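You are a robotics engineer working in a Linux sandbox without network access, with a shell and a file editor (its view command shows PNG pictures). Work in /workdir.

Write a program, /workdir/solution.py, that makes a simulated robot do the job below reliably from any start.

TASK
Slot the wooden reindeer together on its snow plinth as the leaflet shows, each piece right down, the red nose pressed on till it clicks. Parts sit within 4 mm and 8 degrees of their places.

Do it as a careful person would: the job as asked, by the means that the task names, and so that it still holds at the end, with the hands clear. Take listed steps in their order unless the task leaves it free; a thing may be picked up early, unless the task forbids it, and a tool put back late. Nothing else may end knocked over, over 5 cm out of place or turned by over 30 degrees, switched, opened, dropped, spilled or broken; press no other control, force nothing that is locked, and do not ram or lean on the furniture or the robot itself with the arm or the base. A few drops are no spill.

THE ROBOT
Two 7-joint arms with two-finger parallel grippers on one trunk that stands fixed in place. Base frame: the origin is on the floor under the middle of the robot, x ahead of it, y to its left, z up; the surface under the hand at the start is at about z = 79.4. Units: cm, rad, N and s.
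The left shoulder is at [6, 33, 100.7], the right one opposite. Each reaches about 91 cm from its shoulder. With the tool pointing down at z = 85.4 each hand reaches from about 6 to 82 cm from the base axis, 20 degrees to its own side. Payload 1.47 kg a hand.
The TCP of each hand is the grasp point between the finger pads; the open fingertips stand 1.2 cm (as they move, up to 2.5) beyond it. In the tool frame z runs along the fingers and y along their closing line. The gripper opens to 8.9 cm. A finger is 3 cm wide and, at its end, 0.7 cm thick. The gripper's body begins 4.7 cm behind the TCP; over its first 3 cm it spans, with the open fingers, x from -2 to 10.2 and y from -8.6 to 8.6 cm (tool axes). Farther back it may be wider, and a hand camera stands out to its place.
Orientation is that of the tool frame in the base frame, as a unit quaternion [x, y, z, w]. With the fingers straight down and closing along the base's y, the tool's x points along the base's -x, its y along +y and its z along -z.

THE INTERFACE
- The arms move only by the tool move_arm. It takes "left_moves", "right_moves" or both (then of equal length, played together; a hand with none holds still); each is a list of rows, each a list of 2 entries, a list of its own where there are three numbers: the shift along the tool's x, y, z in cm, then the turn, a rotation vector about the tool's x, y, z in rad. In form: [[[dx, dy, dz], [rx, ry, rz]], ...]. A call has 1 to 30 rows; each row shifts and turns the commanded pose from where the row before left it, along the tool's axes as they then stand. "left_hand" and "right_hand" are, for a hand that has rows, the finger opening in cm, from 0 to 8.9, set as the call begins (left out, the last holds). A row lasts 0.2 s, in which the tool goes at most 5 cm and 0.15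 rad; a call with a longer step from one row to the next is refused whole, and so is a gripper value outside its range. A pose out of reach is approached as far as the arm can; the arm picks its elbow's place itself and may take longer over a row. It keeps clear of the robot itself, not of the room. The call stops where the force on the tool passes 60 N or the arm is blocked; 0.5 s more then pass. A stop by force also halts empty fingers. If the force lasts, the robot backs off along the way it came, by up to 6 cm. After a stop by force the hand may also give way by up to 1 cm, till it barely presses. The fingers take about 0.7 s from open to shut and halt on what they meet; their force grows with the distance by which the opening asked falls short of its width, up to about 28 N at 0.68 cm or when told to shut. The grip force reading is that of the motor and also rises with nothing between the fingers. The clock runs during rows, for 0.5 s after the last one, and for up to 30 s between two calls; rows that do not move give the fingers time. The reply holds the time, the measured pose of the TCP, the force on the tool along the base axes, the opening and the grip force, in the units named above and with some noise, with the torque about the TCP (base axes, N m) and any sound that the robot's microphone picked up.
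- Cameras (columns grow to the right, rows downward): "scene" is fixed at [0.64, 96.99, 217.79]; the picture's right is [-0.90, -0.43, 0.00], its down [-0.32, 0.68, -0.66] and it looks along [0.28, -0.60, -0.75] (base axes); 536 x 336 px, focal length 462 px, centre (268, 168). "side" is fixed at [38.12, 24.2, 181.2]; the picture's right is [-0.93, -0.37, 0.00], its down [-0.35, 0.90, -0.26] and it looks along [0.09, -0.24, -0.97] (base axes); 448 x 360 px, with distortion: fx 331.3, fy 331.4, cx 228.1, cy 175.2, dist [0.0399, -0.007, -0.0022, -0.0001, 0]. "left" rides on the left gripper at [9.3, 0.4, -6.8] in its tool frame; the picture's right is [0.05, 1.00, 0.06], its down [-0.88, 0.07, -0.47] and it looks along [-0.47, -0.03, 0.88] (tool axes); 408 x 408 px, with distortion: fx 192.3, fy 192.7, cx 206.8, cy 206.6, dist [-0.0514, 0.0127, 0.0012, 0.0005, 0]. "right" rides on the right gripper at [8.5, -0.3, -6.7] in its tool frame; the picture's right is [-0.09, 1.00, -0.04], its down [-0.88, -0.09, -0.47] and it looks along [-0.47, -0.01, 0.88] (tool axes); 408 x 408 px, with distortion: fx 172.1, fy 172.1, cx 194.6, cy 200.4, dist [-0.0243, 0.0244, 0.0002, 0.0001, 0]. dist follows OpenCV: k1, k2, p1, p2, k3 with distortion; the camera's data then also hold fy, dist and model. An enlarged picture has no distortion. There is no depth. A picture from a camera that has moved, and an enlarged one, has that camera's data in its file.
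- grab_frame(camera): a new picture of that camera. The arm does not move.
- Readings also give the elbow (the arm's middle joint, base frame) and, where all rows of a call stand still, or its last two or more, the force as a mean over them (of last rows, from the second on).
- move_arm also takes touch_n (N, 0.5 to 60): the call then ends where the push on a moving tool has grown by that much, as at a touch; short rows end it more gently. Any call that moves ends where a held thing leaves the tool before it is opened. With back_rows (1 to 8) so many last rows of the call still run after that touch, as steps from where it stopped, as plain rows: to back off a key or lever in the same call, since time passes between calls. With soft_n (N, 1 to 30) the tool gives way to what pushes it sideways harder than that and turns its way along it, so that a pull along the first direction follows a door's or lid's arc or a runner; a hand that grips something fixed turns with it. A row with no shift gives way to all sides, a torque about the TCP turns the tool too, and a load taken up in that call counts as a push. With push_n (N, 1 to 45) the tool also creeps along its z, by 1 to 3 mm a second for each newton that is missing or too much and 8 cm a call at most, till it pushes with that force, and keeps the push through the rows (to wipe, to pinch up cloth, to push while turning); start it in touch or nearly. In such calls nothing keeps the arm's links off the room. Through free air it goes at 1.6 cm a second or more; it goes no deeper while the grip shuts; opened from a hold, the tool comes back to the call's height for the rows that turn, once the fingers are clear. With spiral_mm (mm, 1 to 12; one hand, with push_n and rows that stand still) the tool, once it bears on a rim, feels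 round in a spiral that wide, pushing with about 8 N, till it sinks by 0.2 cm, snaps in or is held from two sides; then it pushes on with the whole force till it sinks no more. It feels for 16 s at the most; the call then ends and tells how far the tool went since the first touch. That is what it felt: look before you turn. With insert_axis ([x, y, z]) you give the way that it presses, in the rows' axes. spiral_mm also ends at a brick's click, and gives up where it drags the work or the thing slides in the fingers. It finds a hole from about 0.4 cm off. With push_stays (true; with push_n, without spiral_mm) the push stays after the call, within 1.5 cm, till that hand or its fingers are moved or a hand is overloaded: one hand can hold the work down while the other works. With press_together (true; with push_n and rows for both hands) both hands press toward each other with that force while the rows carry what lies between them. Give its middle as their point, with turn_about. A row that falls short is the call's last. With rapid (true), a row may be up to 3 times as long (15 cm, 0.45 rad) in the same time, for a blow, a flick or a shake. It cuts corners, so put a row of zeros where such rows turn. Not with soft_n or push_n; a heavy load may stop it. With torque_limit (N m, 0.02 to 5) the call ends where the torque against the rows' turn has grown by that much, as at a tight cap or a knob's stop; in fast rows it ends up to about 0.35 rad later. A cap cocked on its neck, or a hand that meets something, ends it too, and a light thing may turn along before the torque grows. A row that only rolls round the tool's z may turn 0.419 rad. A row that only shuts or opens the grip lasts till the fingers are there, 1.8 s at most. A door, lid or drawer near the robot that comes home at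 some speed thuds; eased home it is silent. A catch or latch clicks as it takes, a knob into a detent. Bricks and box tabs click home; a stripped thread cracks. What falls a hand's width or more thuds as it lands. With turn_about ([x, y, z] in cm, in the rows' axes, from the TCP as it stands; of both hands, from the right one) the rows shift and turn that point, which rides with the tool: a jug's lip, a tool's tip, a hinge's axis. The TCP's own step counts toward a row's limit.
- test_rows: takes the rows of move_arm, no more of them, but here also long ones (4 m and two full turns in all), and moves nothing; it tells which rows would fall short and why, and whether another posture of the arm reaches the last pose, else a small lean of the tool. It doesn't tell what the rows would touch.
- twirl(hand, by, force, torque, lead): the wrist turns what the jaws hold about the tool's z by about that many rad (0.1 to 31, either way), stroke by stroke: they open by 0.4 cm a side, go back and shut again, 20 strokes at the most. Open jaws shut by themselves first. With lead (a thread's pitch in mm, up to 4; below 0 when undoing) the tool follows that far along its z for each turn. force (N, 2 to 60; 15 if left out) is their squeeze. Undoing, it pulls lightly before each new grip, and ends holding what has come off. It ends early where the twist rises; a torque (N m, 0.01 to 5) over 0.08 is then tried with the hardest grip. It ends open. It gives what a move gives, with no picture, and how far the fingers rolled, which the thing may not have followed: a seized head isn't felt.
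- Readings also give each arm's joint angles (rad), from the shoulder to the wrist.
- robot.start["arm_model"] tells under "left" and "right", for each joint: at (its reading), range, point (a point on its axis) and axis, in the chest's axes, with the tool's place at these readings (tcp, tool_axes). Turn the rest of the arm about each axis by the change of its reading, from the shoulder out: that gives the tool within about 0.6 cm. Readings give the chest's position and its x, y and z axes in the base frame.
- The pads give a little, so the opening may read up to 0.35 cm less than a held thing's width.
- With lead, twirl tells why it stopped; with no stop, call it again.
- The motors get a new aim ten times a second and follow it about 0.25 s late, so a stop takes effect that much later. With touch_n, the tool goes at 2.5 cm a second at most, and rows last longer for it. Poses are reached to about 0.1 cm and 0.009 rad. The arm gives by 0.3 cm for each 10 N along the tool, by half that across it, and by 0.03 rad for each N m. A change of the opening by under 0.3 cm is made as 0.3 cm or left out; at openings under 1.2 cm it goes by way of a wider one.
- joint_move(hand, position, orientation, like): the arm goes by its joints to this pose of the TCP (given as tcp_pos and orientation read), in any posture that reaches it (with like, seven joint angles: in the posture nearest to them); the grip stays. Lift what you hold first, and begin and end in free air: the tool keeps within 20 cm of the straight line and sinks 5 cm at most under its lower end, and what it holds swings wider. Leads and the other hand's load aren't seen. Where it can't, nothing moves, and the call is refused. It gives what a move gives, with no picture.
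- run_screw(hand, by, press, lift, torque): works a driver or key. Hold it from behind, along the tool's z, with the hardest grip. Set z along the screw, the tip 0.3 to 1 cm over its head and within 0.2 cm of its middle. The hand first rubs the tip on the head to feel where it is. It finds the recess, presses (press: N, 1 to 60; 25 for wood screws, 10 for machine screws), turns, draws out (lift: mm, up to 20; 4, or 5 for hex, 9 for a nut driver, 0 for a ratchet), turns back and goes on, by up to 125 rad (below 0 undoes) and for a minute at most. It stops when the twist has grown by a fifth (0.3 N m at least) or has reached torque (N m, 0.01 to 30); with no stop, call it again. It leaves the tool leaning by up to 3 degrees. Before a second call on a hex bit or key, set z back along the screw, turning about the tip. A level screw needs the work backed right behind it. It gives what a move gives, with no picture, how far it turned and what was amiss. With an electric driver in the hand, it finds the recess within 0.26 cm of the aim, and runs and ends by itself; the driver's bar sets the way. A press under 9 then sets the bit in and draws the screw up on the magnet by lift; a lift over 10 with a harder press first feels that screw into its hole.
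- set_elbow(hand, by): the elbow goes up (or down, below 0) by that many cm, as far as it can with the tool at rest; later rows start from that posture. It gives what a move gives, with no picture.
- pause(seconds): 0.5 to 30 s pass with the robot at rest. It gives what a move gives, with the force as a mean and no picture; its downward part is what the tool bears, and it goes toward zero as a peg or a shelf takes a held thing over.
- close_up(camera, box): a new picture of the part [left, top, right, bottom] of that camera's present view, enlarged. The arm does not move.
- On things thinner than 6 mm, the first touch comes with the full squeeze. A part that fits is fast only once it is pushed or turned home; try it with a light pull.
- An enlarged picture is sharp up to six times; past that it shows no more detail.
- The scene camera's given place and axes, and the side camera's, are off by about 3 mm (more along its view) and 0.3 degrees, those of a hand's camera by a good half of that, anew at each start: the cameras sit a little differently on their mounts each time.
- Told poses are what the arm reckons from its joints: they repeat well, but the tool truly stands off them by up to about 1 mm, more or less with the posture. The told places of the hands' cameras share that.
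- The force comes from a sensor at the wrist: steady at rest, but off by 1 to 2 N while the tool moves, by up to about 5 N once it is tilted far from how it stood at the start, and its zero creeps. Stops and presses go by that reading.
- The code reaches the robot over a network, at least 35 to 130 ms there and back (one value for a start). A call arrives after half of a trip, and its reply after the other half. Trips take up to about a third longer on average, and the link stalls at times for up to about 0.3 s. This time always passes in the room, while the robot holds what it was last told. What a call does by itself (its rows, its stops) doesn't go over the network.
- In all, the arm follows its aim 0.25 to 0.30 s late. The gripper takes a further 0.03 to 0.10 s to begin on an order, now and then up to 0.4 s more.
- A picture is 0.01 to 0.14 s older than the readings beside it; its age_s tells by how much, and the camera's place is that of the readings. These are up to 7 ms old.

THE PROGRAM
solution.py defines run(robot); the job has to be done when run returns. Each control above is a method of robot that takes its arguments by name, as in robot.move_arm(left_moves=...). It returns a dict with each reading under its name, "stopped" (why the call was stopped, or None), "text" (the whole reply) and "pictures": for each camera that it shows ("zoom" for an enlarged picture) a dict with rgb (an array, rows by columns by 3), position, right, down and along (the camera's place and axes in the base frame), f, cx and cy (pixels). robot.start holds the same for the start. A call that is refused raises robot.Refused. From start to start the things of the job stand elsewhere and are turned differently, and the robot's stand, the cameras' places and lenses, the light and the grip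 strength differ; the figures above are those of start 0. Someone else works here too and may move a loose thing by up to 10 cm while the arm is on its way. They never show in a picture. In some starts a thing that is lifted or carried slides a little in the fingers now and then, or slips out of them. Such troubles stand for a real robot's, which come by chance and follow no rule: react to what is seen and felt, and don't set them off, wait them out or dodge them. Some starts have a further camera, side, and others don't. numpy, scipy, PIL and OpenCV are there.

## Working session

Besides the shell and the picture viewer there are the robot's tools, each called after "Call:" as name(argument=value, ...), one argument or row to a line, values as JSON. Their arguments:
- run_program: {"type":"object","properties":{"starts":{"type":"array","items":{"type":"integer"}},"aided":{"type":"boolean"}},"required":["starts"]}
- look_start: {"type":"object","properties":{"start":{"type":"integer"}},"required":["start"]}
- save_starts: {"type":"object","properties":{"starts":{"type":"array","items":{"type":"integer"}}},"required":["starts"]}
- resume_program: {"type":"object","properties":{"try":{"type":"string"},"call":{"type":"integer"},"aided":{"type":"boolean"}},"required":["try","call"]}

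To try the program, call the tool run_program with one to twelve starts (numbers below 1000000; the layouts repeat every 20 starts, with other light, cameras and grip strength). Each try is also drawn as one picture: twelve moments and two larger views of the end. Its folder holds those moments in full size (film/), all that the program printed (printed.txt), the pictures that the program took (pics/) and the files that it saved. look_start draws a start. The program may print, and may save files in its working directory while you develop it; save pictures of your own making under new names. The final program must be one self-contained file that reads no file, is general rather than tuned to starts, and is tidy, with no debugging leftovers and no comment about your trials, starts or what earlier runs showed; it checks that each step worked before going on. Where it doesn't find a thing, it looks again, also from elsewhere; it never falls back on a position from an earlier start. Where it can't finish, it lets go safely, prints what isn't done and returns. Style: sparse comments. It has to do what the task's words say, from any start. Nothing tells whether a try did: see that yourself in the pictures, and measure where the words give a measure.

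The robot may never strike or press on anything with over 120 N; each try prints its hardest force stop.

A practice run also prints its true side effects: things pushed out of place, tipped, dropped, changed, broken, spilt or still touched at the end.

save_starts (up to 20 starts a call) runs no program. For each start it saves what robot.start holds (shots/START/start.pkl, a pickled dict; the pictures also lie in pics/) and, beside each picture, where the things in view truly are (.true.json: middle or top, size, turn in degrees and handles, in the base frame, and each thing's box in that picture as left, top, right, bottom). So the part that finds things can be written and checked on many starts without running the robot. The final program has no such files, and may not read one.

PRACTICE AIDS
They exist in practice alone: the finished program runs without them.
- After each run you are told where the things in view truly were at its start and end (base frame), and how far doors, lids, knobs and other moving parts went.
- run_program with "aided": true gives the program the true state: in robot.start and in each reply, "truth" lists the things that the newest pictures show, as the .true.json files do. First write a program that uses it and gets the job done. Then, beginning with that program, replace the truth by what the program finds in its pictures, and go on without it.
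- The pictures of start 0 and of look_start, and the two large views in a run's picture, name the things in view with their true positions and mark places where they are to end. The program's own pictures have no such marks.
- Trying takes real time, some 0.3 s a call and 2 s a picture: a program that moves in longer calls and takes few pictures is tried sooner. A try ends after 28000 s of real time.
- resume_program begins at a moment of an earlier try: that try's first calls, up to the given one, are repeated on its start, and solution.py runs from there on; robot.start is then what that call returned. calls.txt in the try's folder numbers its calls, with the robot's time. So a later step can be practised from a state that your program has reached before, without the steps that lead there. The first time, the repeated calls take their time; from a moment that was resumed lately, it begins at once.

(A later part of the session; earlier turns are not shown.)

```bash
cd /workdir && cat src/k_grasp.py src/m_bench.py src/n_scout.py
```

```text
# ---------------------------------------------------------------- grasps

# hand: the tool's pose in the part's axes; wide and loose: the openings before the grip and after it.
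Grasp = namedtuple('Grasp', 'cost by hand width wide loose')
PAD = 1.5


def face_grasps(part):
    """Grips on the two faces of a plate, with the fingers leaning in its plane."""
    cells = part.plate.area * part.stretch
    balance, width = cells[:, 0].mean(), THICK * part.stretch[0]
    grasps = []
    for lean in (0.0, 0.25, -0.25, 0.5, -0.5, 0.8, -0.8, 1.15, -1.15, 1.55, -1.55, 2.3, -2.3, np.pi):
        side, ahead = np.array([np.cos(lean), 0, np.sin(lean)]), np.array([np.sin(lean), 0, -np.cos(lean)])
        across, along = cells @ side[::2], cells @ ahead[::2]
        for offset in np.arange(np.ceil(across.min() * 3), across.max() * 3) / 3:
            under = np.abs(across - offset) < PAD
            for depth in along[under].min() + np.array([0.9, 1.3, 1.7, 2.2, 2.8, 3.5]):
                pad = cells[under & (along < depth)]
                area, lever = 0.09 * len(pad), abs(pad[:, 0].mean() - balance)
                if area < 1.5 or lever > 3.5:
                    continue
                cost = 3 / area + 0.2 * lever / np.sqrt(pad.var(0).sum()) + 0.6 * abs(lean)
                place = offset * side + (depth - fingertip(width)) * ahead
                grasps += [Grasp(cost, 'faces', pose(place, pointing(ahead, sign * side)), width, 2.0, 1.3)
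                           for sign in (-1, 1)]
    return grasps


def pinches(across, along, middle, reach):
    """Where pads that reach so far to either side of `middle` can pinch an outline: low, high, flaw."""
    away = np.abs(along - middle)
    core = np.sort(across[away < 0.6 * reach])
    for run in np.split(core, np.flatnonzero(np.diff(core) > 1.6) + 1) + [core]:
        if len(run) < 2 or not 0.9 < run[-1] - run[0] < 8.6:
            continue
        near = (across > run[0] - 1.2) & (across < run[-1] + 1.2)
        slants, touches, ends = [], [], []
        for sign, end in ((-1, run[0]), (1, run[-1])):
            out = sign * (across - end)
            most = out[near & (away < reach)].max()
            slants.append(2.5 * (out[near & (away < reach + 0.4)].max() - most))
            touches.append(along[near & (away < reach) & (out > most - 0.05)])
            ends.append(end + sign * most)
        skew = max(0, touches[0].min() - touches[1].max(), touches[1].min() - touches[0].max()) / np.ptp(ends)
        if max(slants) < 0.3 and skew < 0.12 and np.ptp(ends) < 8.6:
            yield ends[0], ends[1], sum(slants) + 3 * skew, np.concatenate(touches).mean()


def edge_grasps(part):
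    """Grips on two cut edges of a plate that lies on its side. A leaning finger grips with its corner."""
    cells = part.plate.area * part.stretch
    points = np.vstack([part.plate.points * part.stretch, cells])
    down = np.array([0, -np.sign(part.T[2, 1]), 0])
    grasps = []
    for angle in np.arange(0, np.pi - 0.01, np.pi / 18):
        closing, strip = np.array([np.cos(angle), 0, np.sin(angle)]), np.array([-np.sin(angle), 0, np.cos(angle)])
        across, along = points @ closing[::2], points @ strip[::2]
        for middle in np.arange(along.min(), along.max(), 0.3):
            for reach, leans in ((PAD - 0.2, [0.0]), (0.5, [0.45, -0.45, 0.75, -0.75])):
                for low, high, flaw, touch in set(pinches(across, along, middle, reach)):
                    width, centre = high - low, closing * (low + high) / 2
                    lever = np.linalg.norm((centre + touch * strip)[::2] - cells.mean(0))
                    for lean in leans:
                        ahead = np.cos(lean) * down + np.sin(lean) * strip
                        side = np.cos(lean) * strip - np.sin(lean) * down
                        # the middle of the pad's rounded corner, or of its end
                        corner = centre + middle * strip + (THICK / 2 * part.stretch[0] - 0.08 - 0.35) * down
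                        place = corner + np.sign(lean) * (PAD - 0.3) * side - (fingertip(width) - 0.35) * ahead
                        cost = 1.5 + 2 * flaw + 0.2 * lever + max(0, width - 7.6)
                        grasps += [Grasp(cost, 'edges', pose(place, pointing(ahead, sign * side)), width,
                                         min(width + 1.0, OPEN), min(width + 0.8, OPEN)) for sign in (-1, 1)]
    return grasps


def ball_grasps(part):
    """Grips on the nose's equator, with the fingers closing across its hole."""
    radius, grasps = NOSE_RADIUS * part.stretch[0], []
    level = np.arctan2(part.T[2, 1], part.T[2, 0])
    for spin in level + np.arange(0, 2 * np.pi - 0.01, np.pi / 8):
        for lean in np.arange(-10, 11) * np.pi / 10:
            R = rot(UP * spin) @ pointing(-UP, heading(0)) @ rot([0, lean, 0])
            for aside in (0.0, 0.45, -0.45, 0.9, -0.9):
                place = UP * NOSE_FLAT * part.stretch[1] - R @ [aside, 0, fingertip(2 * radius) - 0.55]
                grasps.append(Grasp(1.2 * abs(lean) + 0.6 * abs(aside), 'ball', pose(place, R), 2 * radius,
                                    2 * radius + 1.2, 2 * radius + 0.8))
    return grasps


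def grasps_of(part):
    if part.kind == 'nose':
        grasps = ball_grasps(part)
    else:
        flatness = abs(part.T[2, 1])
        grasps = (face_grasps(part) if flatness < 0.93 else []) + (edge_grasps(part) if flatness > 0.4 else [])
    return sorted((g for g in grasps if (part.T @ g.hand)[2, 2] < -0.35), key=lambda g: g.cost)


def way_in(T):
    """The direction, about upward, along which the open fingers come and go."""
    return unit(UP - T[2, 1] * T[:3, 1])


def room(T, opening, way, points):
    """The hand's least clearance on its way to T."""
    points = points[np.linalg.norm(points - apply(T, [2, 0, -12]), axis=1) < 28]
    least = hand_clearance(T, opening, points)
    for back in (1.0, 2.2, 3.6, 5.2, 7.5):
        if least > 0:
            least = min(least, hand_clearance(shifted(T, back * way), opening, points))
    return least


# ---------------------------------------------------------------- getting about

class Bench:
    """What is known of the workplace, and how the hands get about in it."""

    def __init__(self, robot):
        NOW['b'] = self  #D
        self.robot = robot
        self.left, self.right = self.arms = Arm(robot, 'left'), Arm(robot, 'right')
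        self.left.other, self.right.other = self.right, self.left
        self.stretch = np.ones(2)
        plates = make_plates()
        self.board = Thing('board', plates['board'], self.stretch)
        self.plinth = Thing('plinth', plates['plinth'], self.stretch)
        self.parts = [Thing(kind, plates[kind], self.stretch) for kind in SEARCH_ORDER]
        self.holders, self.built, self.held, self.last_seen = [], [], {}, {}

    @property
    def level(self):
        return self.board.T[2, 3]

    @property
    def carried(self):
        return [part for part, _ in self.held.values()]

    @property
    def loose(self):
        return [part for part in self.parts if part not in self.built + self.carried]

    def things(self, but=()):
        return [t for t in [self.plinth] + self.holders + self.parts if t.T is not None and t not in but]

    def leaflet(self):
        u, high = (v.ravel() for v in np.meshgrid(np.arange(-38, 39, 1.5), np.arange(0, 30, 1.5)))
        return self.board.at(np.c_[u, 12.5 + 0.5 * high, high])

    def floor(self, points):
        """The height of the table, the board or the plinth under the points."""
        u, v, _ = (apply(inverse(self.board.T), points) / self.stretch[0]).T
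        off_board = (u < BOARD[0]) | (u > BOARD[1]) | (v < BOARD[2]) | (v > BOARD[3])
        u, v, _ = (apply(inverse(self.plinth.T), points) / self.stretch[0] / self.plinth.plate.high).T
        return self.level + self.stretch[1] * (PLINTH_HIGH * (np.hypot(u, v) < 1) - BOARD_THICK * off_board)

    def obstacles(self, but=()):
        """Points on all that a hand could meet. What a part may lie on is given a little low, to be come near."""
        low = np.vstack([self.board.cloud(), self.plinth.cloud()] + [thing.cloud() for thing in self.holders])
        parts = [part.cloud() for part in self.parts if part.T is not None and part not in but]
        return np.vstack([self.leaflet(), low - 0.17 * UP] + parts)

    def cells(self, points):
        return tuple(np.clip(np.round(apply(inverse(self.board.T), points)[:, :2]).astype(int) + 80, 0, 159).T)

    def skyline(self):
        """Heights to stay above, cm by cm. Loose parts get a wide berth, since someone may move them."""
        total = np.full((160, 160), self.level + 12 * any(part.T is None for part in self.parts), np.float32)
        for things, berth in (([], 1), (self.things(self.carried), 3), (self.things(self.carried + self.built), 9)):
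            points = np.vstack([thing.cloud() for thing in things]) if things else self.leaflet()
            heights = np.zeros_like(total)
            np.maximum.at(heights, self.cells(points), points[:, 2])
            disc = cv2.getStructuringElement(cv2.MORPH_ELLIPSE, (2 * berth + 1,) * 2)
            total = np.maximum(total, cv2.dilate(heights, disc))
        return total

    def cruise(self, arm, start, goal, skyline):
        """The height of the TCP at which the hand and its load clear everything between two poses."""
        if arm in self.held:
            points = np.vstack([hand_points(arm.width), apply(inverse(arm.T), self.held[arm][0].outline())])
        else:
            points = np.vstack([hand_points(0.0), hand_points(OPEN)])
        distance, angle = apart(start, goal)
        height = 0.0
        for share in np.linspace(0, 1, 1 + int(np.ceil(distance / 2 + angle / 0.15))):
            T = between(start, goal, share)
            places = apply(T, points)
            height = max(height, (skyline[self.cells(places)] - places[:, 2]).max() + T[2, 3])
        return height + 2.0

    def go(self, arm, *goals, step=4.0, **options):
        """A straight move that keeps track of the load, and is gentler with one."""
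        reply = arm.move(*goals, step=min(step, 2.5) if arm in self.held else step, **options)
        self.follow(arm)
        return reply

    def follow(self, arm):
        if arm in self.held:
            part, place = self.held[arm]
            part.T = arm.T @ place
            if arm.width < 0.3:
                del self.held[arm]
                raise Slipped('the %s slipped out of the fingers' % part.kind)

    def gap(self, arm, q, others):
        """The least distance between this arm and the other one in any of its given postures."""
        a, radii = arm.chain.spheres(q)
        return min((np.linalg.norm(a[:, None] - b, axis=2) - radii[:, None] - radii).min()
                   for b, _ in map(arm.other.chain.spheres, others))

    def arm_clear(self, arm, q):
        """Whether the forearm and the wrist keep off the board, the leaflet and the parts."""
        middles = arm.chain.spheres(q)[0][:8]
        return middles[:, 2].min() > self.level + 9 and cdist(middles, self.obstacles()[::5]).min() > 7.5

    def park(self, arm):
        facing = pointing(-UP, heading(np.pi + 0.7 * arm.out))
        return self.travel(arm, pose([36, 36 * arm.out, self.level + 27], facing))

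    def drawn_in(self, arm, T):
        """T, or the nearest pose toward the shoulder that is in reach."""
        inward = unit((arm.chain.shoulder - T[:3, 3]) * [1, 1, 0])
        poses = [shifted(T, inward * back) for back in range(0, 20, 3)]
        return next((T for T in poses if arm.chain.posture(T)[0] is not None), T)

    def glide(self, arm, goal, **options):
        if arm.reaches(goal):
            self.go(arm, goal, **options)
        return apart(arm.T, goal)[0] < 1 and apart(arm.T, goal)[1] < 0.1

    def swing(self, arm, goal, height, **options):
        """Crosses by the joints, with room to sag on the way."""
        first, last = (self.drawn_in(arm, raised(T, height + 5)) for T in (arm.T, goal))
        if apart(arm.T, first)[0] > 0.3:
            self.go(arm, first)
        there = arm.jump(last)
        self.follow(arm)
        return there and self.glide(arm, goal, **options)

    def make_way(self, arm):
        """Sends the other hand aside, unless it is at work."""
        if not arm.other.busy:
            was_busy, arm.busy = arm.busy, True
            self.park(arm.other)
            arm.busy = was_busy

    def travel(self, arm, goal, opening=None, rest=0):
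        """Up, across and down to goal. Tells whether the hand got there."""
        height = self.cruise(arm, arm.T, goal, self.skyline())
        first, last = raised(arm.T, height), self.drawn_in(arm, raised(goal, height))
        q, final = (arm.chain.posture(T)[0] for T in (last, goal))
        if q is None or final is None:
            note('travel: no posture', arm.side, goal[:3, 3], goal[:3, 2], height)  #D
            return False
        gaps = [self.gap(arm, p, [arm.other.q]) for p in [arm.q, *arm.chain.postures(first, last, 4), final]]
        if min(gaps) < min(1.0, gaps[0] - 1):
            note('crowded', arm.side)  #D
            self.make_way(arm)
        if apart(first, arm.T)[0] > 0.3:
            self.go(arm, first)
        sinks = apart(last, goal)[0] > 0.05
        options = dict(opening=opening, rest=0 if sinks else rest)
        straight = np.abs(q - arm.q).max() < (3.2 if arm in self.held else 2.2)
        if not (straight and self.glide(arm, last, **options) or self.swing(arm, last, height, **options)):
            self.make_way(arm)
            if not (self.glide(arm, last, **options) or self.swing(arm, last, height + 5, **options)):
                note('travel failed', arm.side, arm.q, q)  #D
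                return False
        if sinks:
            self.go(arm, raised(goal, min(height, goal[2, 3] + 8)), goal, step=3.0, rest=rest)
        distance, angle = apart(arm.T, goal)
        if distance > 0.4: note('travel short', arm.side, distance, angle, arm.q, final)  #D
        return distance < 0.8 and angle < 0.08

    def vantage(self, arm, points, eye, skyline, others=()):
        """A tool pose that has the camera at eye and the points in view, or None."""
        sight, best = unit(points.mean(0) - eye), (np.inf, None)
        limit = 0.94 * min(arm.lens['rgb'].shape[:2]) / 2 / arm.lens['f']
        for turn in (0.0, 0.5, -0.4, 1.0, -0.8, 1.5):
            upright = pointing(-UP, heading(np.pi + arm.out * turn))
            axis = upright @ unit([-0.35, 0, 1])
            swing = unit(np.cross(axis, sight)) * np.arccos(np.clip(axis @ sight, -1, 1))
            for share in (0.0, 0.35, 0.7, 1.0):
                R = rot(swing * share) @ upright
                T = pose(eye - R @ arm.mount[:3, 3], R)
                seen = apply(inverse(T @ arm.mount), points)
                lost = (np.abs(seen[:, :2]).max(1) > limit * seen[:, 2]) | hand_hides(T, OPEN, eye, points)
                cost = 6 * lost.mean() + 0.15 * abs(turn) + 0.1 * share
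                if lost.mean() > 0.25 or cost + 0.1 > best[0] or T[2, 3] < self.cruise(arm, T, T, skyline):
                    continue
                q, effort = arm.chain.posture(T)
                if cost + effort < best[0] and (not others or self.gap(arm, q, others) > 3):
                    best = (cost + effort, T)
        return best[1]

    def view_from(self, arm, points, eyes, others=()):
        """Brings the camera to the first of the eyes that it can take."""
        skyline = self.skyline()
        for eye in eyes:
            T = self.vantage(arm, points, eye, skyline, others)
            if T is not None and self.travel(arm, T, OPEN, rest=2):
                note('view', arm.side, [e is eye for e in eyes].index(True), apply(inverse(self.board.T), eye), T[:3, 2], arm.q)  #D
                return
        raise Trouble('the %s hand finds no place to look from' % arm.side)

    def look_from(self, arm, points, eye):
        """A picture from a place in the board's axes, or from as near to it as is comfortable."""
        eye, easy = self.board.at(eye), arm.chain.shoulder * [0, 0.6, 0] + [34, 0, self.level + 36]
        self.view_from(arm, points, [eye + share * (easy - eye) for share in (0.0, 0.2, 0.45, 0.7, 1.0)])
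        return arm.look(points, 0.8)

    def watch(self, arm, points, others=(), sides=(0.8, 1.0, 0.6, 0.35)):
        """Sets this hand's camera low and aslant to the reindeer, to see the points."""
        ways = [far * np.array([-arm.out * np.sin(side) * np.cos(high), -np.cos(side) * np.cos(high), np.sin(high)])
                for high in (0.35, 0.5, 0.65, 0.8) for side in sides for far in (27, 32)]
        self.view_from(arm, points, [points.mean(0) + self.board.T[:3, :3] @ way for way in ways], others)


# ---------------------------------------------------------------- finding everything

class Scout(Bench):
    def find_plinth(self):
        found = [oval for data in self.robot.start['pictures'].values() for oval in ovals(Picture(data))]
        high = max(arm.T[2, 3] for arm in self.arms)
        for x, y in ((38, 22), (46, 16), (32, 16), (52, 30)):
            for arm in sorted(self.arms, key=lambda a: a.out * a.T[1, 3]):
                arm.jump(pose([x, arm.out * y, high], pointing(-UP, heading(np.pi))))
            if match_ovals(found) is None:
                for camera in self.robot.start['pictures']:
                    found += ovals(Picture(self.robot.grab_frame(camera=camera)['pictures'][camera]))
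            if match_ovals(found) is not None:
                self.plinth.T, self.stretch[:] = match_ovals(found)
                self.board.T = self.plinth.T
                return
        raise Trouble('the plinth was not found')

    def photograph(self, arm, zone):
        """Three pictures of a zone of the board."""
        grid = np.meshgrid(np.linspace(*zone[:2], 4), np.linspace(*zone[2:], 3), [0, 8])
        points = self.board.at(np.stack(grid, -1).reshape(-1, 3))
        u, v = np.clip(np.mean(zone[:2]), -24, 24), np.mean(zone[2:])
        return [self.look_from(arm, points, [u + arm.out * aside, v - back, high])
                for aside, back, high in ((0, 3, 38), (12, 19, 32), (-12, 19, 32))]

    def survey(self):
        """Finds the plinth and the parts, the kit's stretch, and how the hand cameras truly sit."""
        self.find_plinth()
        rim, close, wide = self.plinth.outline(), [], []
        for arm, zone in zip(self.arms, ZONES):
            close.append(self.look_from(arm, rim, [-2 * arm.out, -9, 26]))
            R = pointing(-UP, self.board.T[:3, 0] * arm.out)
            if self.travel(arm, pose(self.board.at([-3 * arm.out, -2, 27]) - R @ arm.mount[:3, 3], R), rest=2):
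                close.append(arm.look(rim, 0.8))
            close.append(self.look_from(arm, rim, [-24 * arm.out, -19, 22]))
            wide.append(self.photograph(arm, zone))

        plinth, level = self.plinth, [1, 1, 1, 0, 0, 0.05]
        plinth.T, self.stretch[:] = match_ovals([oval for p in close for oval in ovals(p)]) or (plinth.T, self.stretch)
        fit(close, [plinth], [plinth], [pose_knob([plinth], level), stretch_knob(self.stretch, [0.05, 0.03])],
            (0.8, 0.5, 0.3))
        cameras = [mount_knob(arm) for arm in self.arms] + [place_knob(picture) for picture in close]
        traces = fit(close, [plinth], [plinth], [pose_knob([plinth], level), stretch_knob(self.stretch, [0.05, 0.03])]
                     + cameras)
        if agreement(traces) < 0.6:
            raise Trouble('the plinth was not recognised')
        self.board.T = plinth.T
        self.holders = [Thing('holder', holder(length), self.stretch, pose(self.board.at([u, v, 0]), plinth.T[:3, :3]))
                        for u, v, length in HOLDERS]
        for pictures, zone in zip(wide, ZONES):
            self.identify(pictures, zone, fallen=False)
        found = [part for part in self.parts if part.T is not None and part.kind != 'nose']
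        knobs = [pose_knob([part], [0.3, 0.3, 0.02, 0.01, 0.005, 0.05]) for part in found + [plinth]]
        knobs += [place_knob(picture) for picture in sum(wide, [])] + [stretch_knob(self.stretch, [0.01, 0.04])]
        traces = fit(close + sum(wide, []), found + [plinth], self.things(), knobs + cameras)
        note('survey', shot('survey', close + sum(wide, []), self.things()), self.stretch * 100, [(p.kind, round(float(agreement(traces, p)), 2)) for p in found], [a.correction[:3, 3] for a in self.arms])  #D

    def guesses(self, part, evidence, zone, fallen):
        """Batches of poses to try, the likeliest kind of pose first, each with how far off they may be."""
        if part.kind == 'nose':
            places = red_balls(evidence, self.things([part]), NOSE_RADIUS * self.stretch[0])
            yield [pose(place - UP * NOSE_FLAT * self.stretch[1]) for place in places], [0.5, 0.5, 0.5, 0, 0, 0]
            return
        scan = Scan(part, evidence, self.things([part]), self.board, np.add(zone, [-6, 6, -6, 6]))
        yield [T for score, T in scan.standing() if score > 0.3], [0.5, 0.5, 0.1, 0.03, 0.01, 0.1]
        for poses in (scan.lying, scan.leaning) if fallen else ():
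            yield [T for score, T in poses() if score > 0.2], [0.7, 0.7, 0.7, 0.2, 0.2, 0.2]

    def identify(self, pictures, zone, fallen):
        """Looks in the pictures for each part whose place is not known."""
        evidence = [Evidence(picture, self.board) for picture in pictures]
        absent = set()
        for part in self.parts:
            if part.T is not None or part.kind in absent:
                continue
            best = (0.64, None)
            for poses, spread in self.guesses(part, evidence, zone, fallen):
                for part.T in poses:
                    traces = fit(pictures, [part], self.things(), [pose_knob([part], spread, pose(part.middle))],
                                 (spread[0], 0.45, 0.3, 0.15, 0.08))
                    shown = sorted(agreement([trace]) for trace in traces)
                    merit = agreement(traces, least=len(part.plate.points))
                    if len(shown) > 1 and shown[-2] > 0.5 and merit > best[0]:
                        best = (merit, part.T)
                if best[0] > 0.8:
                    break
            part.T = best[1]
            if part.T is None:
                absent.add(part.kind)
            else: note('found' if not fallen else 'FOUND', part.kind, best[0], apply(inverse(self.board.T), part.middle), 'y', self.board.T[:3, :3].T @ part.T[:3, 1], 'z', self.board.T[:3, :3].T @ part.T[:3, 2], off(part))  #D

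    def lose(self, part):
        if part.T is not None:
            self.last_seen[part.kind], part.T = part.middle, None

    def search(self, kind):
        """Looks for a loose part of this kind, first where it was last seen, then all over the board."""
        zones = [MIDDLE_ZONE, *ZONES]
        if kind in self.last_seen:
            u, v = apply(inverse(self.board.T), self.last_seen[kind])[:2] / self.stretch[0]
            zones = [(u - 12, u + 12, v - 12, min(v + 12, 14))] + sorted(zones, key=lambda z: abs(z[0] + z[1] - 2 * u))
        missing = [part for part in self.parts if part.kind == kind and part.T is None]
        for zone in zones:
            arm = self.left if self.board.at([np.mean(zone[:2]), np.mean(zone[2:]), 0])[1] > 0 else self.right
            pictures = self.photograph(arm, zone)
            for part in self.loose:
                if part.T is not None and not self.confirm(part, pictures):
                    self.lose(part)
            self.identify(pictures, zone, fallen=True)
            note('search', kind, np.array(zone), shot('search', pictures, self.loose))  #D
            if any(part.T is not None for part in missing):
                return
        raise Trouble('the %s was not found' % kind)

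    def settle(self, part):
        """Takes a part that is nearly upright or flat on the ground to be just so."""
        middle, points = part.middle, part.outline()
        if np.ptp(self.floor(points)) > 0 and part.kind != 'nose':
            return
        for axis in (part.T[:3, 2], part.T[:3, 1], -part.T[:3, 1]):
            if axis[2] > np.cos(0.05):
                part.T = pose(middle, rot(np.cross(axis, UP))) @ pose(-middle) @ part.T
        low = part.outline()[:, 2].min() - self.floor(middle[None])[0]
        if abs(low) < 0.3:
            part.T = shifted(part.T, -low * UP)

    def confirm(self, part, pictures):
        """Refines a loose part's pose. False where the pictures show that it is no longer there."""
        before, frame = part.T, pose(part.middle)
        spread = [0.2, 0.2, 0.08] + ([0, 0, 0] if part.kind == 'nose' else [0.01, 0.01, 0.03])
        traces = fit(pictures, [part], self.things(), [pose_knob([part], spread, frame)])
        note('confirm', part.kind, shot('confirm', pictures, [part]), agreement(traces), [t.count for t in traces], six(before, part.T))  #D
        if agreement(traces) > 0.5:
            return True
        part.T = before
        return sum(trace.count for trace in traces) < 20
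```

```bash
cd /workdir && cat src/o_hand.py src/p_build.py dev.py
```

```text
# ---------------------------------------------------------------- taking parts up

Plan = namedtuple('Plan', 'arm grasp goal')


class Handler(Scout):
    def plan(self, part, goals):
        """The arm and grasp that suit both the part's place and one of the poses that goals(grasp) offers."""
        others, own = self.obstacles([part]), part.cloud()
        efforts, best = {}, (np.inf, None)
        t0, tried = time.time(), np.zeros(4, int)  #D

        def effort(arm, T, lift, grain):
            key = (arm, grain, *np.round(T[:3, 3] / grain), *np.round(T[:3, :3].ravel() * 12 / grain))
            if key not in efforts:
                q, efforts[key] = arm.chain.posture(T)
                if q is not None:
                    efforts[key] += arm.chain.posture(shifted(T, UP * lift))[1] if self.arm_clear(arm, q) else np.inf
            return efforts[key] / 2

        for grasp in grasps_of(part):
            if grasp.cost > best[0] - 0.05:
                break
            tried[0] += 1  #D
            pick = part.T @ grasp.hand
            if self.above_floor(pick, grasp.width) < 0.03 or hand_clearance(pick, grasp.wide, own) < 0.12:
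                continue
            free = room(pick, grasp.wide, way_in(pick), others)
            tried[1] += 1; tried[2] += free > 0.18  #D
            for index, goal in enumerate(goals(grasp) if free > 0.18 else ()):
                put = goal @ grasp.hand
                cost = grasp.cost + 1.5 * max(0, 0.6 - free) + 0.15 * apart(pick, put)[1] + 0.5 * (1 + put[2, 2])
                arms = [(arm, cost + 0.03 * max(0, 10 - arm.out * pick[1, 3])) for arm in self.arms if put[2, 2] < 0.1]
                arms = [(arm, cost) for arm, cost in arms if cost < best[0]
                        and cost + effort(arm, pick, 14, 4.0) + effort(arm, put, 8, 4.0) < best[0]]
                if not arms or self.above_floor(put, grasp.width) < 0.03:
                    continue
                spare = min(room(put, grasp.loose, way, others) for way in (UP, -put[:3, 2]))
                tried[3] += 1  #D
                for arm, cost in arms if spare > 0.12 else ():
                    cost += 1.5 * max(0, 0.45 - spare)
                    if cost + effort(arm, pick, 14, 4.0) + effort(arm, put, 8, 4.0) < best[0] - 0.03:
                        cost += effort(arm, pick, 14, 0.01) + effort(arm, put, 8, 0.01)
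                        if cost < best[0]:
                            best = (cost, Plan(arm, grasp, index))
                            info = (free, spare, 'pick', pick[:3, 0], pick[:3, 2], 'put', put[:3, 0], put[:3, 2])  #D
        if best[1]: note('plan', part.kind, best[1].arm.side, best[1].grasp.by, best[0], best[1].grasp.cost, best[1].grasp.width, 'tip', apply(best[1].grasp.hand, [0, 0, 2.5]), *info, tried, time.time() - t0)  #D
        else: note('NO PLAN', part.kind, tried, time.time() - t0)  #D
        return best[1]

    def above_floor(self, T, opening):
        points = apply(T, hand_points(opening))
        return (points[:, 2] - self.floor(points)).min()

    def pick(self, arm, part, grasp):
        """Takes the part, if it is still where it was seen."""
        hand = part.T @ grasp.hand
        way = way_in(hand)
        over = np.clip(part.outline()[:, 2].max() - hand_lowest(hand, grasp.wide), 0, 5) + 2.5
        if not self.travel(arm, shifted(hand, way * over), grasp.wide, rest=2):
            raise Trouble('the %s hand did not get to the %s' % (arm.side, part.kind))
        if not self.confirm(part, [arm.look(part.outline(), 1.0)]):
            raise Slipped('the %s has been moved' % part.kind)
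        self.settle(part)
        hand = part.T @ grasp.hand
        if grasp.by == 'edges':
            # feel for what the part lies on; the fingertips reach farther as they close
            sink = (fingertip(grasp.width) - fingertip(grasp.wide)) * -hand[2, 2]
            arm.move(shifted(hand, way * 1.5), shifted(hand, -way * (sink + 0.45)), step=0.25, touch_n=3)
            arm.move(shifted(arm.T, way * (sink + 0.06)))
        else:
            arm.move(shifted(hand, way * (over - 1.5)), hand, step=0.5, touch_n=4)
        if (arm.T[:3, 3] - hand[:3, 3]) @ way < 0.35:
            arm.grip(0.0)
        note('grip', arm.width, grasp.width, arm.force, arm.T[:3, 3] - hand[:3, 3])  #D
        if abs(arm.width - grasp.width) > (0.3 if grasp.by == 'faces' else 0.55):
            arm.grip(grasp.wide)
            arm.move(shifted(arm.T, way * over), step=1.5)
            raise Slipped('the fingers missed the %s' % part.kind)
        place = inverse(arm.T) @ part.T if grasp.by == 'edges' else inverse(grasp.hand)
        self.held[arm] = (part, place)
        self.go(arm, shifted(arm.T, UP * 2.5), step=0.7)

    def release(self, arm, grasp):
        """Opens a little and draws the fingers back."""
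        self.held.pop(arm, None)
        arm.grip(grasp.loose)
        arm.move(shifted(arm.T, -5 * arm.T[:3, 2]), step=1.2, rest=2)


# ---------------------------------------------------------------- building

class Builder(Handler):
    def supports(self, step):
        kind = 'legs' if step.kind == 'body' else 'body'
        return [self.plinth] if step.kind == 'legs' else [part for part in self.built if part.kind == kind]

    def seat(self, step):
        """Where a step's part belongs, going by the latest sight of what bears it."""
        supports = self.supports(step)
        if step.kind != 'body':
            return pose(supports[0].at([step.x, 0, step.z]), supports[0].T[:3, :3] @ rot(UP * np.pi / 2))
        front, back = (legs.at([0, 0, step.z + 3]) for legs in supports)
        ahead = unit((front - back) * [1, 1, 0])
        up = sum(legs.T[:3, 2] for legs in supports)
        up = unit(up - ahead * (up @ ahead))
        return pose((front + back) / 2 - up * 3 * self.stretch[1], pointing(up, ahead))

    def seats(self, step, grasp):
        """The ways round in which a part fits. On the snout the fingers have to close across the body."""
        first = np.arctan2(-grasp.hand[1, 1], grasp.hand[0, 1]) if step.kind == 'nose' else 0.0
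        seat = self.seat(step)
        return [seat @ pose(R=rot(UP * (first + turn))) for turn in (0.0, np.pi)[:1 + (step.kind != 'body')]]

    def misfit(self, step, part):
        """How far a part is from its seat: sideways, upward, and the angle."""
        seat = self.seat(step)
        x, y, z = apply(inverse(seat), part.at(UP * step.entry / 2)) - UP * step.entry / 2 * self.stretch[1]
        if step.kind == 'nose':
            return np.hypot(x, y), z, 0.0
        return np.hypot(x, y), z, min(apart(T, part.T)[1] for T in self.seats(step, None))

    def joint(self, step):
        """Points round the place where a step's part meets its support."""
        long = 7.5 if step.kind == 'body' else 3.2
        corners = np.meshgrid([-long, long], [-2, 2], [step.entry - 2, step.entry + 5])
        return apply(self.seat(step), np.stack(corners, -1).reshape(-1, 3))

    def fit_supports(self, step, pictures):
        """Follows the reindeer, which slides easily, and then the pieces that bear this step's part."""
        supports, whole = self.supports(step), [self.plinth] + self.built
        cameras = [place_knob(pictures[0], 0.04), place_knob(pictures[1], 0.15)]
        fit(pictures, supports, self.things(), [pose_knob(whole, [0.3, 0.3, 0.1, 0, 0, 0.02])] + cameras,
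            (0.6, 0.4, 0.25))
        knobs = [pose_knob([s], [0.1, 0.1, 0.05] + [0 if s is self.plinth else 0.015] * 2 + [0.01]) for s in supports]
        return fit(pictures, supports, self.things(), knobs + cameras, (0.25, 0.12, 0.07))

    def fit_piece(self, part, pictures, frame, spread, nudges):
        """Fits a part, starting again from nudged poses while the pictures disagree. Returns the agreement."""
        before, best = part.T, (0.0, part.T)
        for shift, turn in [(np.zeros(3), np.zeros(3))] + nudges:
            moved = pose(frame[:3, 3] + shift, rot(turn) @ frame[:3, :3])
            part.T = moved @ inverse(frame) @ before
            traces = fit(pictures, [part], self.things(), [pose_knob([part], spread, moved)],
                         (0.6, 0.4, 0.25, 0.12, 0.07))
            merit = agreement(traces, least=35)
            if merit > best[0] + 0.05:
                best = (merit, part.T)
                info = (shift, turn, [(t.count, round(float(agreement([t])), 2)) for t in traces])  #D
            if merit > 0.8:
                break
        part.T = best[1] if best[0] > 0.6 else before
        note('  piece', part.kind, best[0], six(before, part.T), *(info if best[0] else ()), off(part))  #D
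        return best[0]

    def measure(self, arm, step, part, grasp=None):
        """Fits the part, in the grasp or on its own, and its support to both hands' pictures. True if they agree."""
        pictures = [hand.look(self.joint(step), 1.5) for hand in (arm, arm.other)]
        olds = [s.T for s in self.supports(step)]  #D
        traces = self.fit_supports(step, pictures)
        none = np.zeros(3)
        if part.kind == 'nose':
            frame, spread = pose(part.middle), [0.3, 0.3, 0.3, 0, 0, 0]
            nudges = [(-0.6 * UP, none)]
        elif grasp is None:
            frame, spread = pose(part.middle, part.T[:3, :3]), [0.2, 0.2, 0.4, 0.04, 0.05, 0.04]
            nudges = [(UP * height, none) for height in (-0.8, 0.8, -1.6, 1.6, -2.6)]
        else:
            frame, firm = arm.T @ pose([0, 0, 1.5]), grasp.by == 'faces'
            spread = [0.4, 0.04, 0.4, 0.008, 0.1, 0.008] if firm else [0.4, 0.15, 0.4, 0.08, 0.15, 0.08]
            axes = [arm.T[:3, 1]] + [part.T[:3, 1]] * (not firm)
            nudges = [(-UP * sag, axis * angle) for angle in (0, 0.2, -0.2, 0.45, -0.45, 0.75, -0.75)
                      for axis in axes for sag in (0, 0.7, 1.4)[:1 + 2 * firm] if angle or sag]
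        merit = self.fit_piece(part, pictures, frame, spread, nudges)
        note('measure', shot('measure', pictures, [part] + self.supports(step)), [(t.count, round(float(agreement([t])), 2)) for t in traces], [six(o, s.T) for o, s in zip(olds, self.supports(step))], pictures[1].offset)  #D
        if grasp is not None:
            self.held[arm] = (part, inverse(arm.T) @ part.T)
        return merit > 0.6 and agreement(traces) > 0.6

    def insert(self, step, part, plan, watching):
        """Carries the part over its seat, lines it up by sight and lowers it by feel."""
        arm, grasp = plan.arm, plan.grasp
        entry = step.entry * self.stretch[1]

        def hand(height):
            return self.seats(step, grasp)[plan.goal] @ pose(UP * height) @ inverse(self.held[arm][1])

        if not self.travel(arm, hand(entry + (3.0 if grasp.by == 'edges' else 2.0)), rest=2):
            raise Trouble('the %s hand did not get to the place of the %s' % (arm.side, step.name))
        if watching is None or apart(arm.other.T, watching)[0] > 1:
            self.watch(arm.other, self.joint(step), [arm.q])
        for attempt in range(4):
            for _ in range(4):
                if not self.measure(arm, step, part, grasp):
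                    raise Trouble('the %s and its place were not both seen' % step.name)
                distance, angle = apart(arm.T, hand(entry + 0.7))
                self.go(arm, hand(entry + 0.7), step=1.0, turn=0.06, rest=2)
                if distance < 0.25 and angle < 0.03:
                    break
            if step.kind == 'nose':
                self.go(arm, hand(0.3), step=0.15, touch_n=2.5)
            else:
                for force in (5, 12):
                    self.go(arm, hand(-0.6), step=0.25, touch_n=force)
                    if not 0.2 < self.misfit(step, part)[1] < entry - 0.7:
                        break
            note('down', np.array(self.misfit(step, part)))  #D
            if self.misfit(step, part)[1] < max(0.45, entry - 0.9):
                return
            self.go(arm, shifted(arm.T, UP * 1.5), step=0.6, rest=2)
        raise Trouble('the %s did not go in' % step.name)

    def fingertips_on(self, point, arms, lean=0.0, others=()):
        """An arm and a pose that set shut fingertips on a point of the reindeer from above."""
        points = self.obstacles()
        points, best = points[points[:, 2] > point[2] + 0.3], (np.inf, None, None)
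        for arm in arms:
            for turn in np.arange(4) * np.pi / 2:
                for tilt in (0.0, 0.2, 0.4):
                    axes = self.plinth.T[:3, :3]
                    R = axes @ rot([tilt, lean, 0]) @ pointing(-UP, heading(turn))
                    T = pose(point - fingertip(0) * R[:, 2], R)
                    q, cost = arm.chain.posture(T)
                    cost += arm.chain.posture(shifted(T, 6 * UP))[1] + 2 * tilt + 0.3 * (arm is not arms[0])
                    cost += 0.5 * abs(np.cos(turn)) + 0.1 * apart(arm.T, T)[1]
                    if cost < best[0] and room(T, 0.0, UP, points) > 0.1 and not (others and self.gap(arm, q, others) < 0):
                        best = (cost, arm, T)
        if best[1] is None:
            raise Trouble('no hand can press there')
        return best[1:]

    def touch_down(self, arm, T):
        if not self.travel(arm, shifted(T, 2 * UP), 0.0, rest=2):
            raise Trouble('the %s hand did not get to where it was to press' % arm.side)
        arm.move(shifted(T, -0.4 * UP), step=0.2, touch_n=2.5)

    def press(self, step, part, arm):
        """Pushes a piece right down with shut fingertips."""
        rim = part.plate.points
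        arm, T = self.fingertips_on(part.at(UP * rim[np.abs(rim[:, 0]) < PAD, 1].max()), [arm, arm.other])
        self.touch_down(arm, T)
        arm.move(shifted(arm.T, -UP * (self.misfit(step, part)[1] + 0.9)), step=0.2, touch_n=20)
        arm.move(shifted(arm.T, 5 * UP), step=1.5)
        part.T = shifted(part.T, -UP * self.misfit(step, part)[1] / 2)
        self.watch(arm.other, self.joint(step), [arm.q])
        return arm

    def click_nose(self, arm, part, grasp):
        """Presses the nose home while the other hand holds the rump down against the leverage."""
        helper, clicks = arm.other, self.clicks_before
        rump = self.supports(STEPS[-1])[0].at([-LEG_X, 0, BACK_HIGH])
        for forces in ((6, 10, 15, 20), (10, 20, 30, 42))[int(arm.T[2, 2] > -0.98):]:
            if arm in self.held and forces[-1] > 20:
                self.release(arm, grasp)
                arm, helper = self.right, self.left
                self.park(helper)
                top = self.fingertips_on(part.middle + UP * NOSE_RADIUS * self.stretch[1], [arm])[1]
                self.travel(arm, shifted(top, 2 * UP), 0.0)
            arm.busy = True
            self.touch_down(*self.fingertips_on(rump, [helper], -0.2, [arm.q]))
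            helper.busy = True
            for force in forces:
                helper.play([STILL] * 4, push_n=max(12, force), push_stays=True)
                if arm not in self.held and force == forces[0]:
                    arm.move(shifted(top, -0.4 * UP), step=0.2, touch_n=3)
                arm.play([STILL] * 5, push_n=force)
                note('nose', force, arm.force, helper.force, arm.T[:3, 3], helper.T[:3, 3])  #D
                if self.clicks > clicks:
                    break
            arm.play([STILL] * 4, push_n=1)
            if self.clicks > clicks or arm not in self.held:
                self.release(arm, grasp._replace(loose=0.0) if arm not in self.held else grasp)
            helper.move(shifted(helper.T, 4 * UP), step=0.6)
            arm.busy = helper.busy = False
            if self.clicks > clicks:
                return arm
        raise Trouble('the nose did not click')

    @property
    def clicks(self):
        return self.left.clicks + self.right.clicks

    def choose(self, step):
        """A loose part for this step and a plan for it."""
        if any(part.kind == step.kind and part.T is None for part in self.loose):
            self.search(step.kind)
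        parts = [part for part in self.loose if part.kind == step.kind and part.T is not None]
        for part in sorted(parts, key=lambda part: np.linalg.norm(part.middle - self.plinth.middle)):
            self.settle(part)
            plan = self.plan(part, lambda grasp: self.seats(step, grasp))
            if plan is not None:
                return part, plan
        raise Trouble('no grasp was found for the %s' % step.name)

    def attempt(self, step):
        """One go at a step. True once its part is seen to sit right."""
        part, plan = self.choose(step)
        arm, grasp = plan.arm, plan.grasp
        pick, put = (T @ grasp.hand for T in (part.T, self.seats(step, grasp)[plan.goal]))
        route = [arm.chain.posture(T)[0] for T in (pick, put)]
        route += arm.chain.postures(raised(pick, put[2, 3] + 8), shifted(put, 8 * UP), 4)
        try:
            self.watch(arm.other, self.joint(step), route)
            watching = arm.other.T
        except Trouble:
            watching = None
        self.clicks_before = self.clicks
        try:
            self.pick(arm, part, grasp)
            arm.busy = True
            self.insert(step, part, plan, watching)
        except Slipped:
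            note('SLIPPED', sys.exc_info()[1], apply(inverse(self.board.T), part.middle))  #D
            self.lose(part)
            return False
        finally:
            arm.busy = False
        self.built.append(part)
        if step.kind == 'nose':
            arm = self.click_nose(arm, part, grasp)
            self.watch(arm.other, self.joint(step), [arm.q])
        else:
            self.release(arm, grasp)
        for presses in range(3):
            if not self.measure(arm, step, part):
                break
            aside, up, angle = self.misfit(step, part)
            note('SEATED', step.name, aside, up, np.degrees(angle))  #D
            if aside < 0.3 and up < 0.2 and angle < 0.08:
                return True
            arm = self.press(step, part, arm)
        raise Trouble('the %s does not sit right' % step.name)


def run(robot):
    builder = Builder(robot)
    builder.survey()
    for step in STEPS:
        if not any(builder.attempt(step) for _ in range(8)):
            raise Trouble('too many attempts')
    for arm in builder.arms:
        builder.park(arm)
    print('done')


import pickle, time, sys, traceback
np.set_printoptions(precision=2, suppress=True, linewidth=250)
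LOG, FITS, NOW = [], [], dict(t=0, truth=None, b=None)
def note(*a):
    a = [round(float(x), 2) if isinstance(x, (float, np.floating)) else x for x in a]
    with open('notes.txt', 'a') as f: print('%6.1f' % NOW['t'], *a, file=f)
def heard(arm, control, arguments, reply):
    NOW['t'] = reply['time']; NOW['truth'] = reply.get('truth')
    extra = [l for l in reply['text'].split('\n') if not l.startswith(('time', 'left_', 'right_', 'chest', 'left joints', 'right joints'))]
    if reply['stopped'] or any(w in reply['text'].lower() for w in ('click', 'thud', 'sound', 'heard')):
        note('   !', arm.side, control, arm.force, ' | '.join(extra).replace('the force on the tool changed by as much as was asked', 'touch').replace("; the commanded pose now lies on the row's line, as far along as the tool got", '')[:300])
def keep(p):
    p.n = len(LOG); LOG.append(p); p.t = NOW['t']; return p
def shot(tag, pictures, targets):
    b = NOW['b']; things = b.things()
    FITS.append(dict(tag=tag, t=NOW['t'], pics=[(p.n, p.T) for p in pictures], things=[(t.kind, t.T.copy(), t in targets) for t in things], stretch=b.stretch.copy(), truth=NOW['truth']))
    return '#%d' % (len(FITS) - 1)
def dump():
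    pickle.dump(dict(fits=FITS, log=[dict(jpg=cv2.imencode('.png', p.rgb)[1], f=p.f, centre=p.centre, told=p.told, side=p.arm.side, hands=p.hands, tag=p.t) for p in LOG]), open('log.pkl', 'wb'))
def six(A, B):
    D = inverse(A) @ B
    return np.r_[D[:3, 3], np.degrees(rotvec(D))]
NAMES={'legs':'pair of legs','rib':'reindeer rib','saddle':'red saddle','tail':'white tail','ears':'pair of ears','antlers':'pair of antlers','body':'reindeer body','nose':'red nose','plinth':'snow plinth'}
def off(part):
    c = [t for t in NOW['truth'] or [] if t['name'] == NAMES[part.kind]]
    if not c: return ''
    c = min(c, key=lambda t: np.linalg.norm(part.middle - t['centre']))
    return ('true', part.middle - c['centre'], c['tilt'])
def down(yaw, lean=0.0): return pointing(-UP, heading(yaw)) @ rot([0, -lean, 0])
_run = run
def run(robot):
    try: _run(robot)
    except Exception: note(traceback.format_exc()); print(traceback.format_exc()[-600:])
    finally: dump()
```

```bash
cd /workdir && for f in ed.py lib.py sh.py mm.py n.sh t4.py raw.py x1.py util.py; do echo "=== $f"; cat $f; done; ls runs | tail -50; nproc; free -g
```

```text
=== ed.py
def sub(f,*pairs):
    f='src/'+f+'.py' if '.' not in f else f
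    s=open(f).read()
    for a,b in zip(pairs[::2],pairs[1::2]):
        assert s.count(a)==1,(f,s.count(a),a)
        s=s.replace(a,b)
    open(f,'w').write(s)
def span(f,a,b,new):
    f='src/'+f+'.py' if '.' not in f else f
    s=open(f).read();i=s.index(a);j=s.index(b,i+1) if b else len(s)
    open(f,'w').write(s[:i]+new+s[j:])
=== lib.py
import glob,sys
NOW={}
def note(*a): print(*a)
def shot(*a): return ''
for _f in ['a_head','c_pic','b_arm']+sorted(x[4:-3] for x in glob.glob('src/[d-z]_*.py')):
    exec(compile(open(f'src/{_f}.py').read(),f'src/{_f}.py','exec'))
from util import *
import time
np.set_printoptions(precision=3,suppress=True,linewidth=200)
class FakeArm:
    def __init__(s,side): s.side=side; s.correction=np.eye(4); s.out=1 if side=='left' else -1
def load(run):
    d=pickle.load(open(glob.glob(f'runs/{run}/log.pkl')[0],'rb'))
    arms={s:FakeArm(s) for s in('left','right')};P=[]
    for z in d['log']:
        T=z['told']
        p=Picture(dict(rgb=cv2.imdecode(z['jpg'],1),position=T[:3,3],right=T[:3,0],down=T[:3,1],along=T[:3,2],f=z['f'],cx=z['centre'][0]+.5,cy=z['centre'][1]+.5))
        p.arm=arms.get(z['side']);p.hands=z['hands'];p.tag=z['tag'];p.z=z;P.append(p)
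    d['arms']=arms
    return d,P
def save(name,ims,cols=None,scale=1):
    cols=cols or len(ims);rows=[]
    for k in range(0,len(ims),cols):
        r=ims[k:k+cols];H=max(i.shape[0] for i in r)
        rows.append(np.hstack([np.pad(i,((0,H-i.shape[0]),(0,3),(0,0))) for i in r]))
    W=max(r.shape[1] for r in rows)
    im=np.vstack([np.pad(r,((0,3),(0,W-r.shape[1]),(0,0))) for r in rows])[...,::-1]
    if scale!=1: im=cv2.resize(im,None,fx=scale,fy=scale,interpolation=cv2.INTER_AREA)
    cv2.imwrite(name,im)
def draw(p,traces,k=2):
    im=cv2.resize(p.rgb,None,fx=k,fy=k,interpolation=cv2.INTER_CUBIC)
    for t in traces:
        if t.picture is not p: continue
        px=(t.lines()[0]+.5)*k-.5
        for q,h in zip(px,t.hits()): cv2.circle(im,tuple(np.round(q*16).astype(int)),12,(0,255,0) if h else (255,0,255),-1,cv2.LINE_AA,4)
    return im
NAMES={'legs':'pair of legs','rib':'reindeer rib','saddle':'red saddle','tail':'white tail','ears':'pair of ears','antlers':'pair of antlers','body':'reindeer body','nose':'red nose','plinth':'snow plinth'}
def err(t,T):
    c=min(T[NAMES[t.kind]],key=lambda x:np.linalg.norm(t.middle-x['centre']))
    y=np.degrees(np.arctan2(t.T[1,0],t.T[0,0]))
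    return (t.middle-c['centre']).round(2),round(float((y-c['yaw']+90)%180-90),1)
PL=make_plates()
def scene(d,P,k):
    F=d['fits'][k];st=F['stretch'].copy();hs=iter(HOLDERS)
    th=[Thing(kind,holder(next(hs)[2]) if kind=='holder' else PL[kind],st,T.copy()) for kind,T,_ in F['things']]
    tg=[t for t,f in zip(th,F['things']) if f[2]];pics=[]
    for n,T in F['pics']:
        p=P[n];p.arm=None;p.told=T;p.offset=np.zeros(3);pics.append(p)
    return F,pics,th,tg
def overlay(d,P,k,z=1.3):
    F,pics,th,tg=scene(d,P,k);out=[]
    for p in pics:
        tr=[t for t in(Trace(p,x,th) for x in tg) if t.count]
        for t in tr:t.search(.1)
        im=draw(p,tr,z);cv2.putText(im,'#%d'%k,(3,14),0,.5,(255,255,0),1);out.append(im)
    return out
def rectify(p,O,a,b,xr,yr,ppc=60,gamma=1.0,grid=1.0,polys=()):
    import rect as R_
    T=p.T;c=dict(rgb=p.rgb,position=T[:3,3],right=T[:3,0],down=T[:3,1],along=T[:3,2],f=p.f,cx=p.centre[0]+.5,cy=p.centre[1]+.5)
    return R_.rect(c,O,a,b,xr,yr,ppc,gamma,grid,polys)
=== sh.py
from lib import *
# sh.py run k k k ... [run2 k ...]
ims=[];z=1.0;cols=4
for a in sys.argv[1:]:
    if a.startswith('z'): z=float(a[1:])
    elif a.startswith('c'): cols=int(a[1:])
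    elif '_' in a: d,P=load(a)
    elif a.startswith('r'): ims+=[cv2.resize(p.rgb,None,fx=z,fy=z) for p in scene(d,P,int(a[1:]))[1]]
    else: ims+=overlay(d,P,int(a),z)
save('v/a.png',ims,cols)
=== mm.py
import sys,glob,cv2,numpy as np
fs=sum([sorted(glob.glob(a)) for a in sys.argv[3:]],[]);cols=int(sys.argv[1]);k=float(sys.argv[2])
ims=[cv2.resize(cv2.imread(f),None,fx=k,fy=k,interpolation=cv2.INTER_AREA) for f in fs];rows=[]
for i in range(0,len(ims),cols):
    r=ims[i:i+cols];H=max(x.shape[0] for x in r);rows.append(np.hstack([np.pad(x,((0,H-x.shape[0]),(0,3),(0,0))) for x in r]))
W=max(r.shape[1] for r in rows);cv2.imwrite('v/a.png',np.vstack([np.pad(r,((0,3),(0,W-r.shape[1]),(0,0))) for r in rows]))
=== n.sh
#!/bin/bash
# n.sh run [width] [from time]: compact notes
grep -v -E " view | found |^ +(File|try|if|for|raise|~|\^|[a-z_, ]+=|self)|Traceback" runs/$1/notes.txt | awk -v t=${3:-0} '$1+0>=t || $1+0==0' | sed -E "s/array//g; s/ +/ /g; s/'//g; s/\[ /[/g; s/ \]/]/g; s/-0\. /0 /g; s/ 0\. / 0 /g; s/([ [(-])0\./\1./g; s/stopped in row/row/; s/[(),]//g; s/\[-?\.? ?0? 0 -?\.\] \[-?\.? ?0? 0 -?\.\] //" | cut -c1-${2:-200}
=== t4.py
from lib import *
def off(p): return ''
class FakeRobot:
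    def __init__(s,n): s.start=start(n)
def rebuild(run,k,n):
    d,P=load(run);F,pics,th,tg=scene(d,P,k)
    b=Builder(FakeRobot(n));b.stretch[:]=F['stretch']
    F0=d['fits'][0];b.board.T=F0['things'][0][1];b.plinth.T=th[0].T
    b.holders=[Thing('holder',t.plate,b.stretch,t.T) for t in th if t.kind=='holder']
    for t in th[10:]:
        p=next(p for p in b.parts if p.kind==t.kind and p.T is None);p.T=t.T
    return b,pics
if __name__=='__main__':
    b,pics=rebuild('008_start3',12,3)
    legs=sorted([p for p in b.parts if p.kind=='legs'],key=lambda p:p.T[1,3]);b.built=legs+[b.parts[0]]
    b.choose(STEPS[3])
    rng=np.random.default_rng(0)
    for step in STEPS[4:]:
        part=next(p for p in b.loose if p.kind==step.kind)
        for yaw in (0,1.6,3.1,4.7):
            part.T=b.board.T@pose([-10,-13,.3*b.stretch[0]],rot(UP*yaw)@rot([np.pi/2,0,0]))@pose([0,0,-2.5])
            b.plan(part,lambda g:b.seats(step,g))
        part.T=b.seat(step);b.built.append(part)
=== raw.py
np.set_printoptions(precision=2,suppress=True,linewidth=200)
def extra(r): return ' | '.join(l for l in r['text'].split('\n') if not l.startswith(('time','left','right','chest')))[:150]
def tr(r,names=('red nose','reindeer body')):
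    return [(t['name'][-4:],t['centre'],t['yaw'],t['tilt']) for t in r.get('truth') or [] if t['name'] in names]
def heard(arm,control,arguments,reply):
    if 'heard' in reply['text']: print('   !',arm.side,arm.force,extra(reply))
def keep(p): return p
def note(*a): print(*a)
class RawArm(Arm):
    def __init__(s,robot,side):
        s.robot,s.side,s.clicks=robot,side,0
        r=robot.grab_frame(camera=side);s.read(robot.pause(seconds=0.5));s.lens=r['pictures'][side]
        s.mount=inverse(s.T)@camera_pose(s.lens);s.correction=np.eye(4)
def arms(robot):
    L,R=RawArm(robot,'left'),RawArm(robot,'right');L.other,R.other=R,L;return L,R
def sv(name,p): cv2.imwrite(name+'.png',p.rgb[...,::-1])
=== x1.py
def run(robot):
    L,R=arms(robot)
    u=heading(np.radians(-98.3));v=np.cross(UP,u);T0=L.T;foot=lambda T:apply(T,[0,0,10.5]);M=np.c_[u,v,UP];c=foot(T0)
    for w,fs in [(UP*a,[1.5]) for a in (-1.5,-1,-.5,.5,1,1.5)]+[(u*a,[1.5]) for a in (-1,1)]+[(v*a,[1.5]) for a in (-1,1)]+[(0*UP,[1.5,3,5,8,12,16])]:
        T=pose(c,rot(np.radians(w)))@pose(-c)@T0
        L.move(shifted(L.T,UP*(T0[2,3]-L.T[2,3])),shifted(T,UP*.5),T,step=.5,rest=2)
        L.move(shifted(T,-UP*.5),step=.2,rest=2);a=(foot(L.T)-foot(T0))@M;w=np.degrees(rotvec(L.T@inverse(T0)))@M
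        for f in fs:
            r=L.move(shifted(L.T,-UP*1.0),step=.08,touch_n=f)
            print(f,a,w,(foot(L.T)-foot(T0))@M,'STOP' if r['stopped'] else 'in',L.force,L.torque)
            if not r['stopped']: break
    print(tr(robot.grab_frame(camera='left'),['snow plinth']))
=== util.py
import json,glob,pickle,numpy as np
def things(s):
    th={}
    for f in sorted(glob.glob(f'shots/{s}/pics/*.true.json')):
        for t in json.load(open(f))['things']:
            th[(t['name'],tuple(t['centre']))]=t
    T={}
    for k,t in th.items(): T.setdefault(k[0],[]).append(t)
    return T
def start(s): return pickle.load(open(f'shots/{s}/start.pkl','rb'))
002_start0
003_start0
004_start0
006_start20
007_start1
007_start12
007_start14
007_start17
007_start3
007_start5
007_start6
007_start9
008_start3
008_start5
009_start1
009_start12
009_start3
009_start5
010_start1
010_start17
010_start3
010_start5
010_start6
010_start9
011_start3
012_start3
013_start3
014_start3
015_start3
016_start3
017_start3
018_start1
019_start3
020_start3
021_start1
022_start1
023_start3
024_start1
025_start1
026_start3
027_start3
028_start5
029_start5
2
               total        used        free      shared  buff/cache   available
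Mem:               3           0           3           0           0           3
Swap:              0           0           0
```

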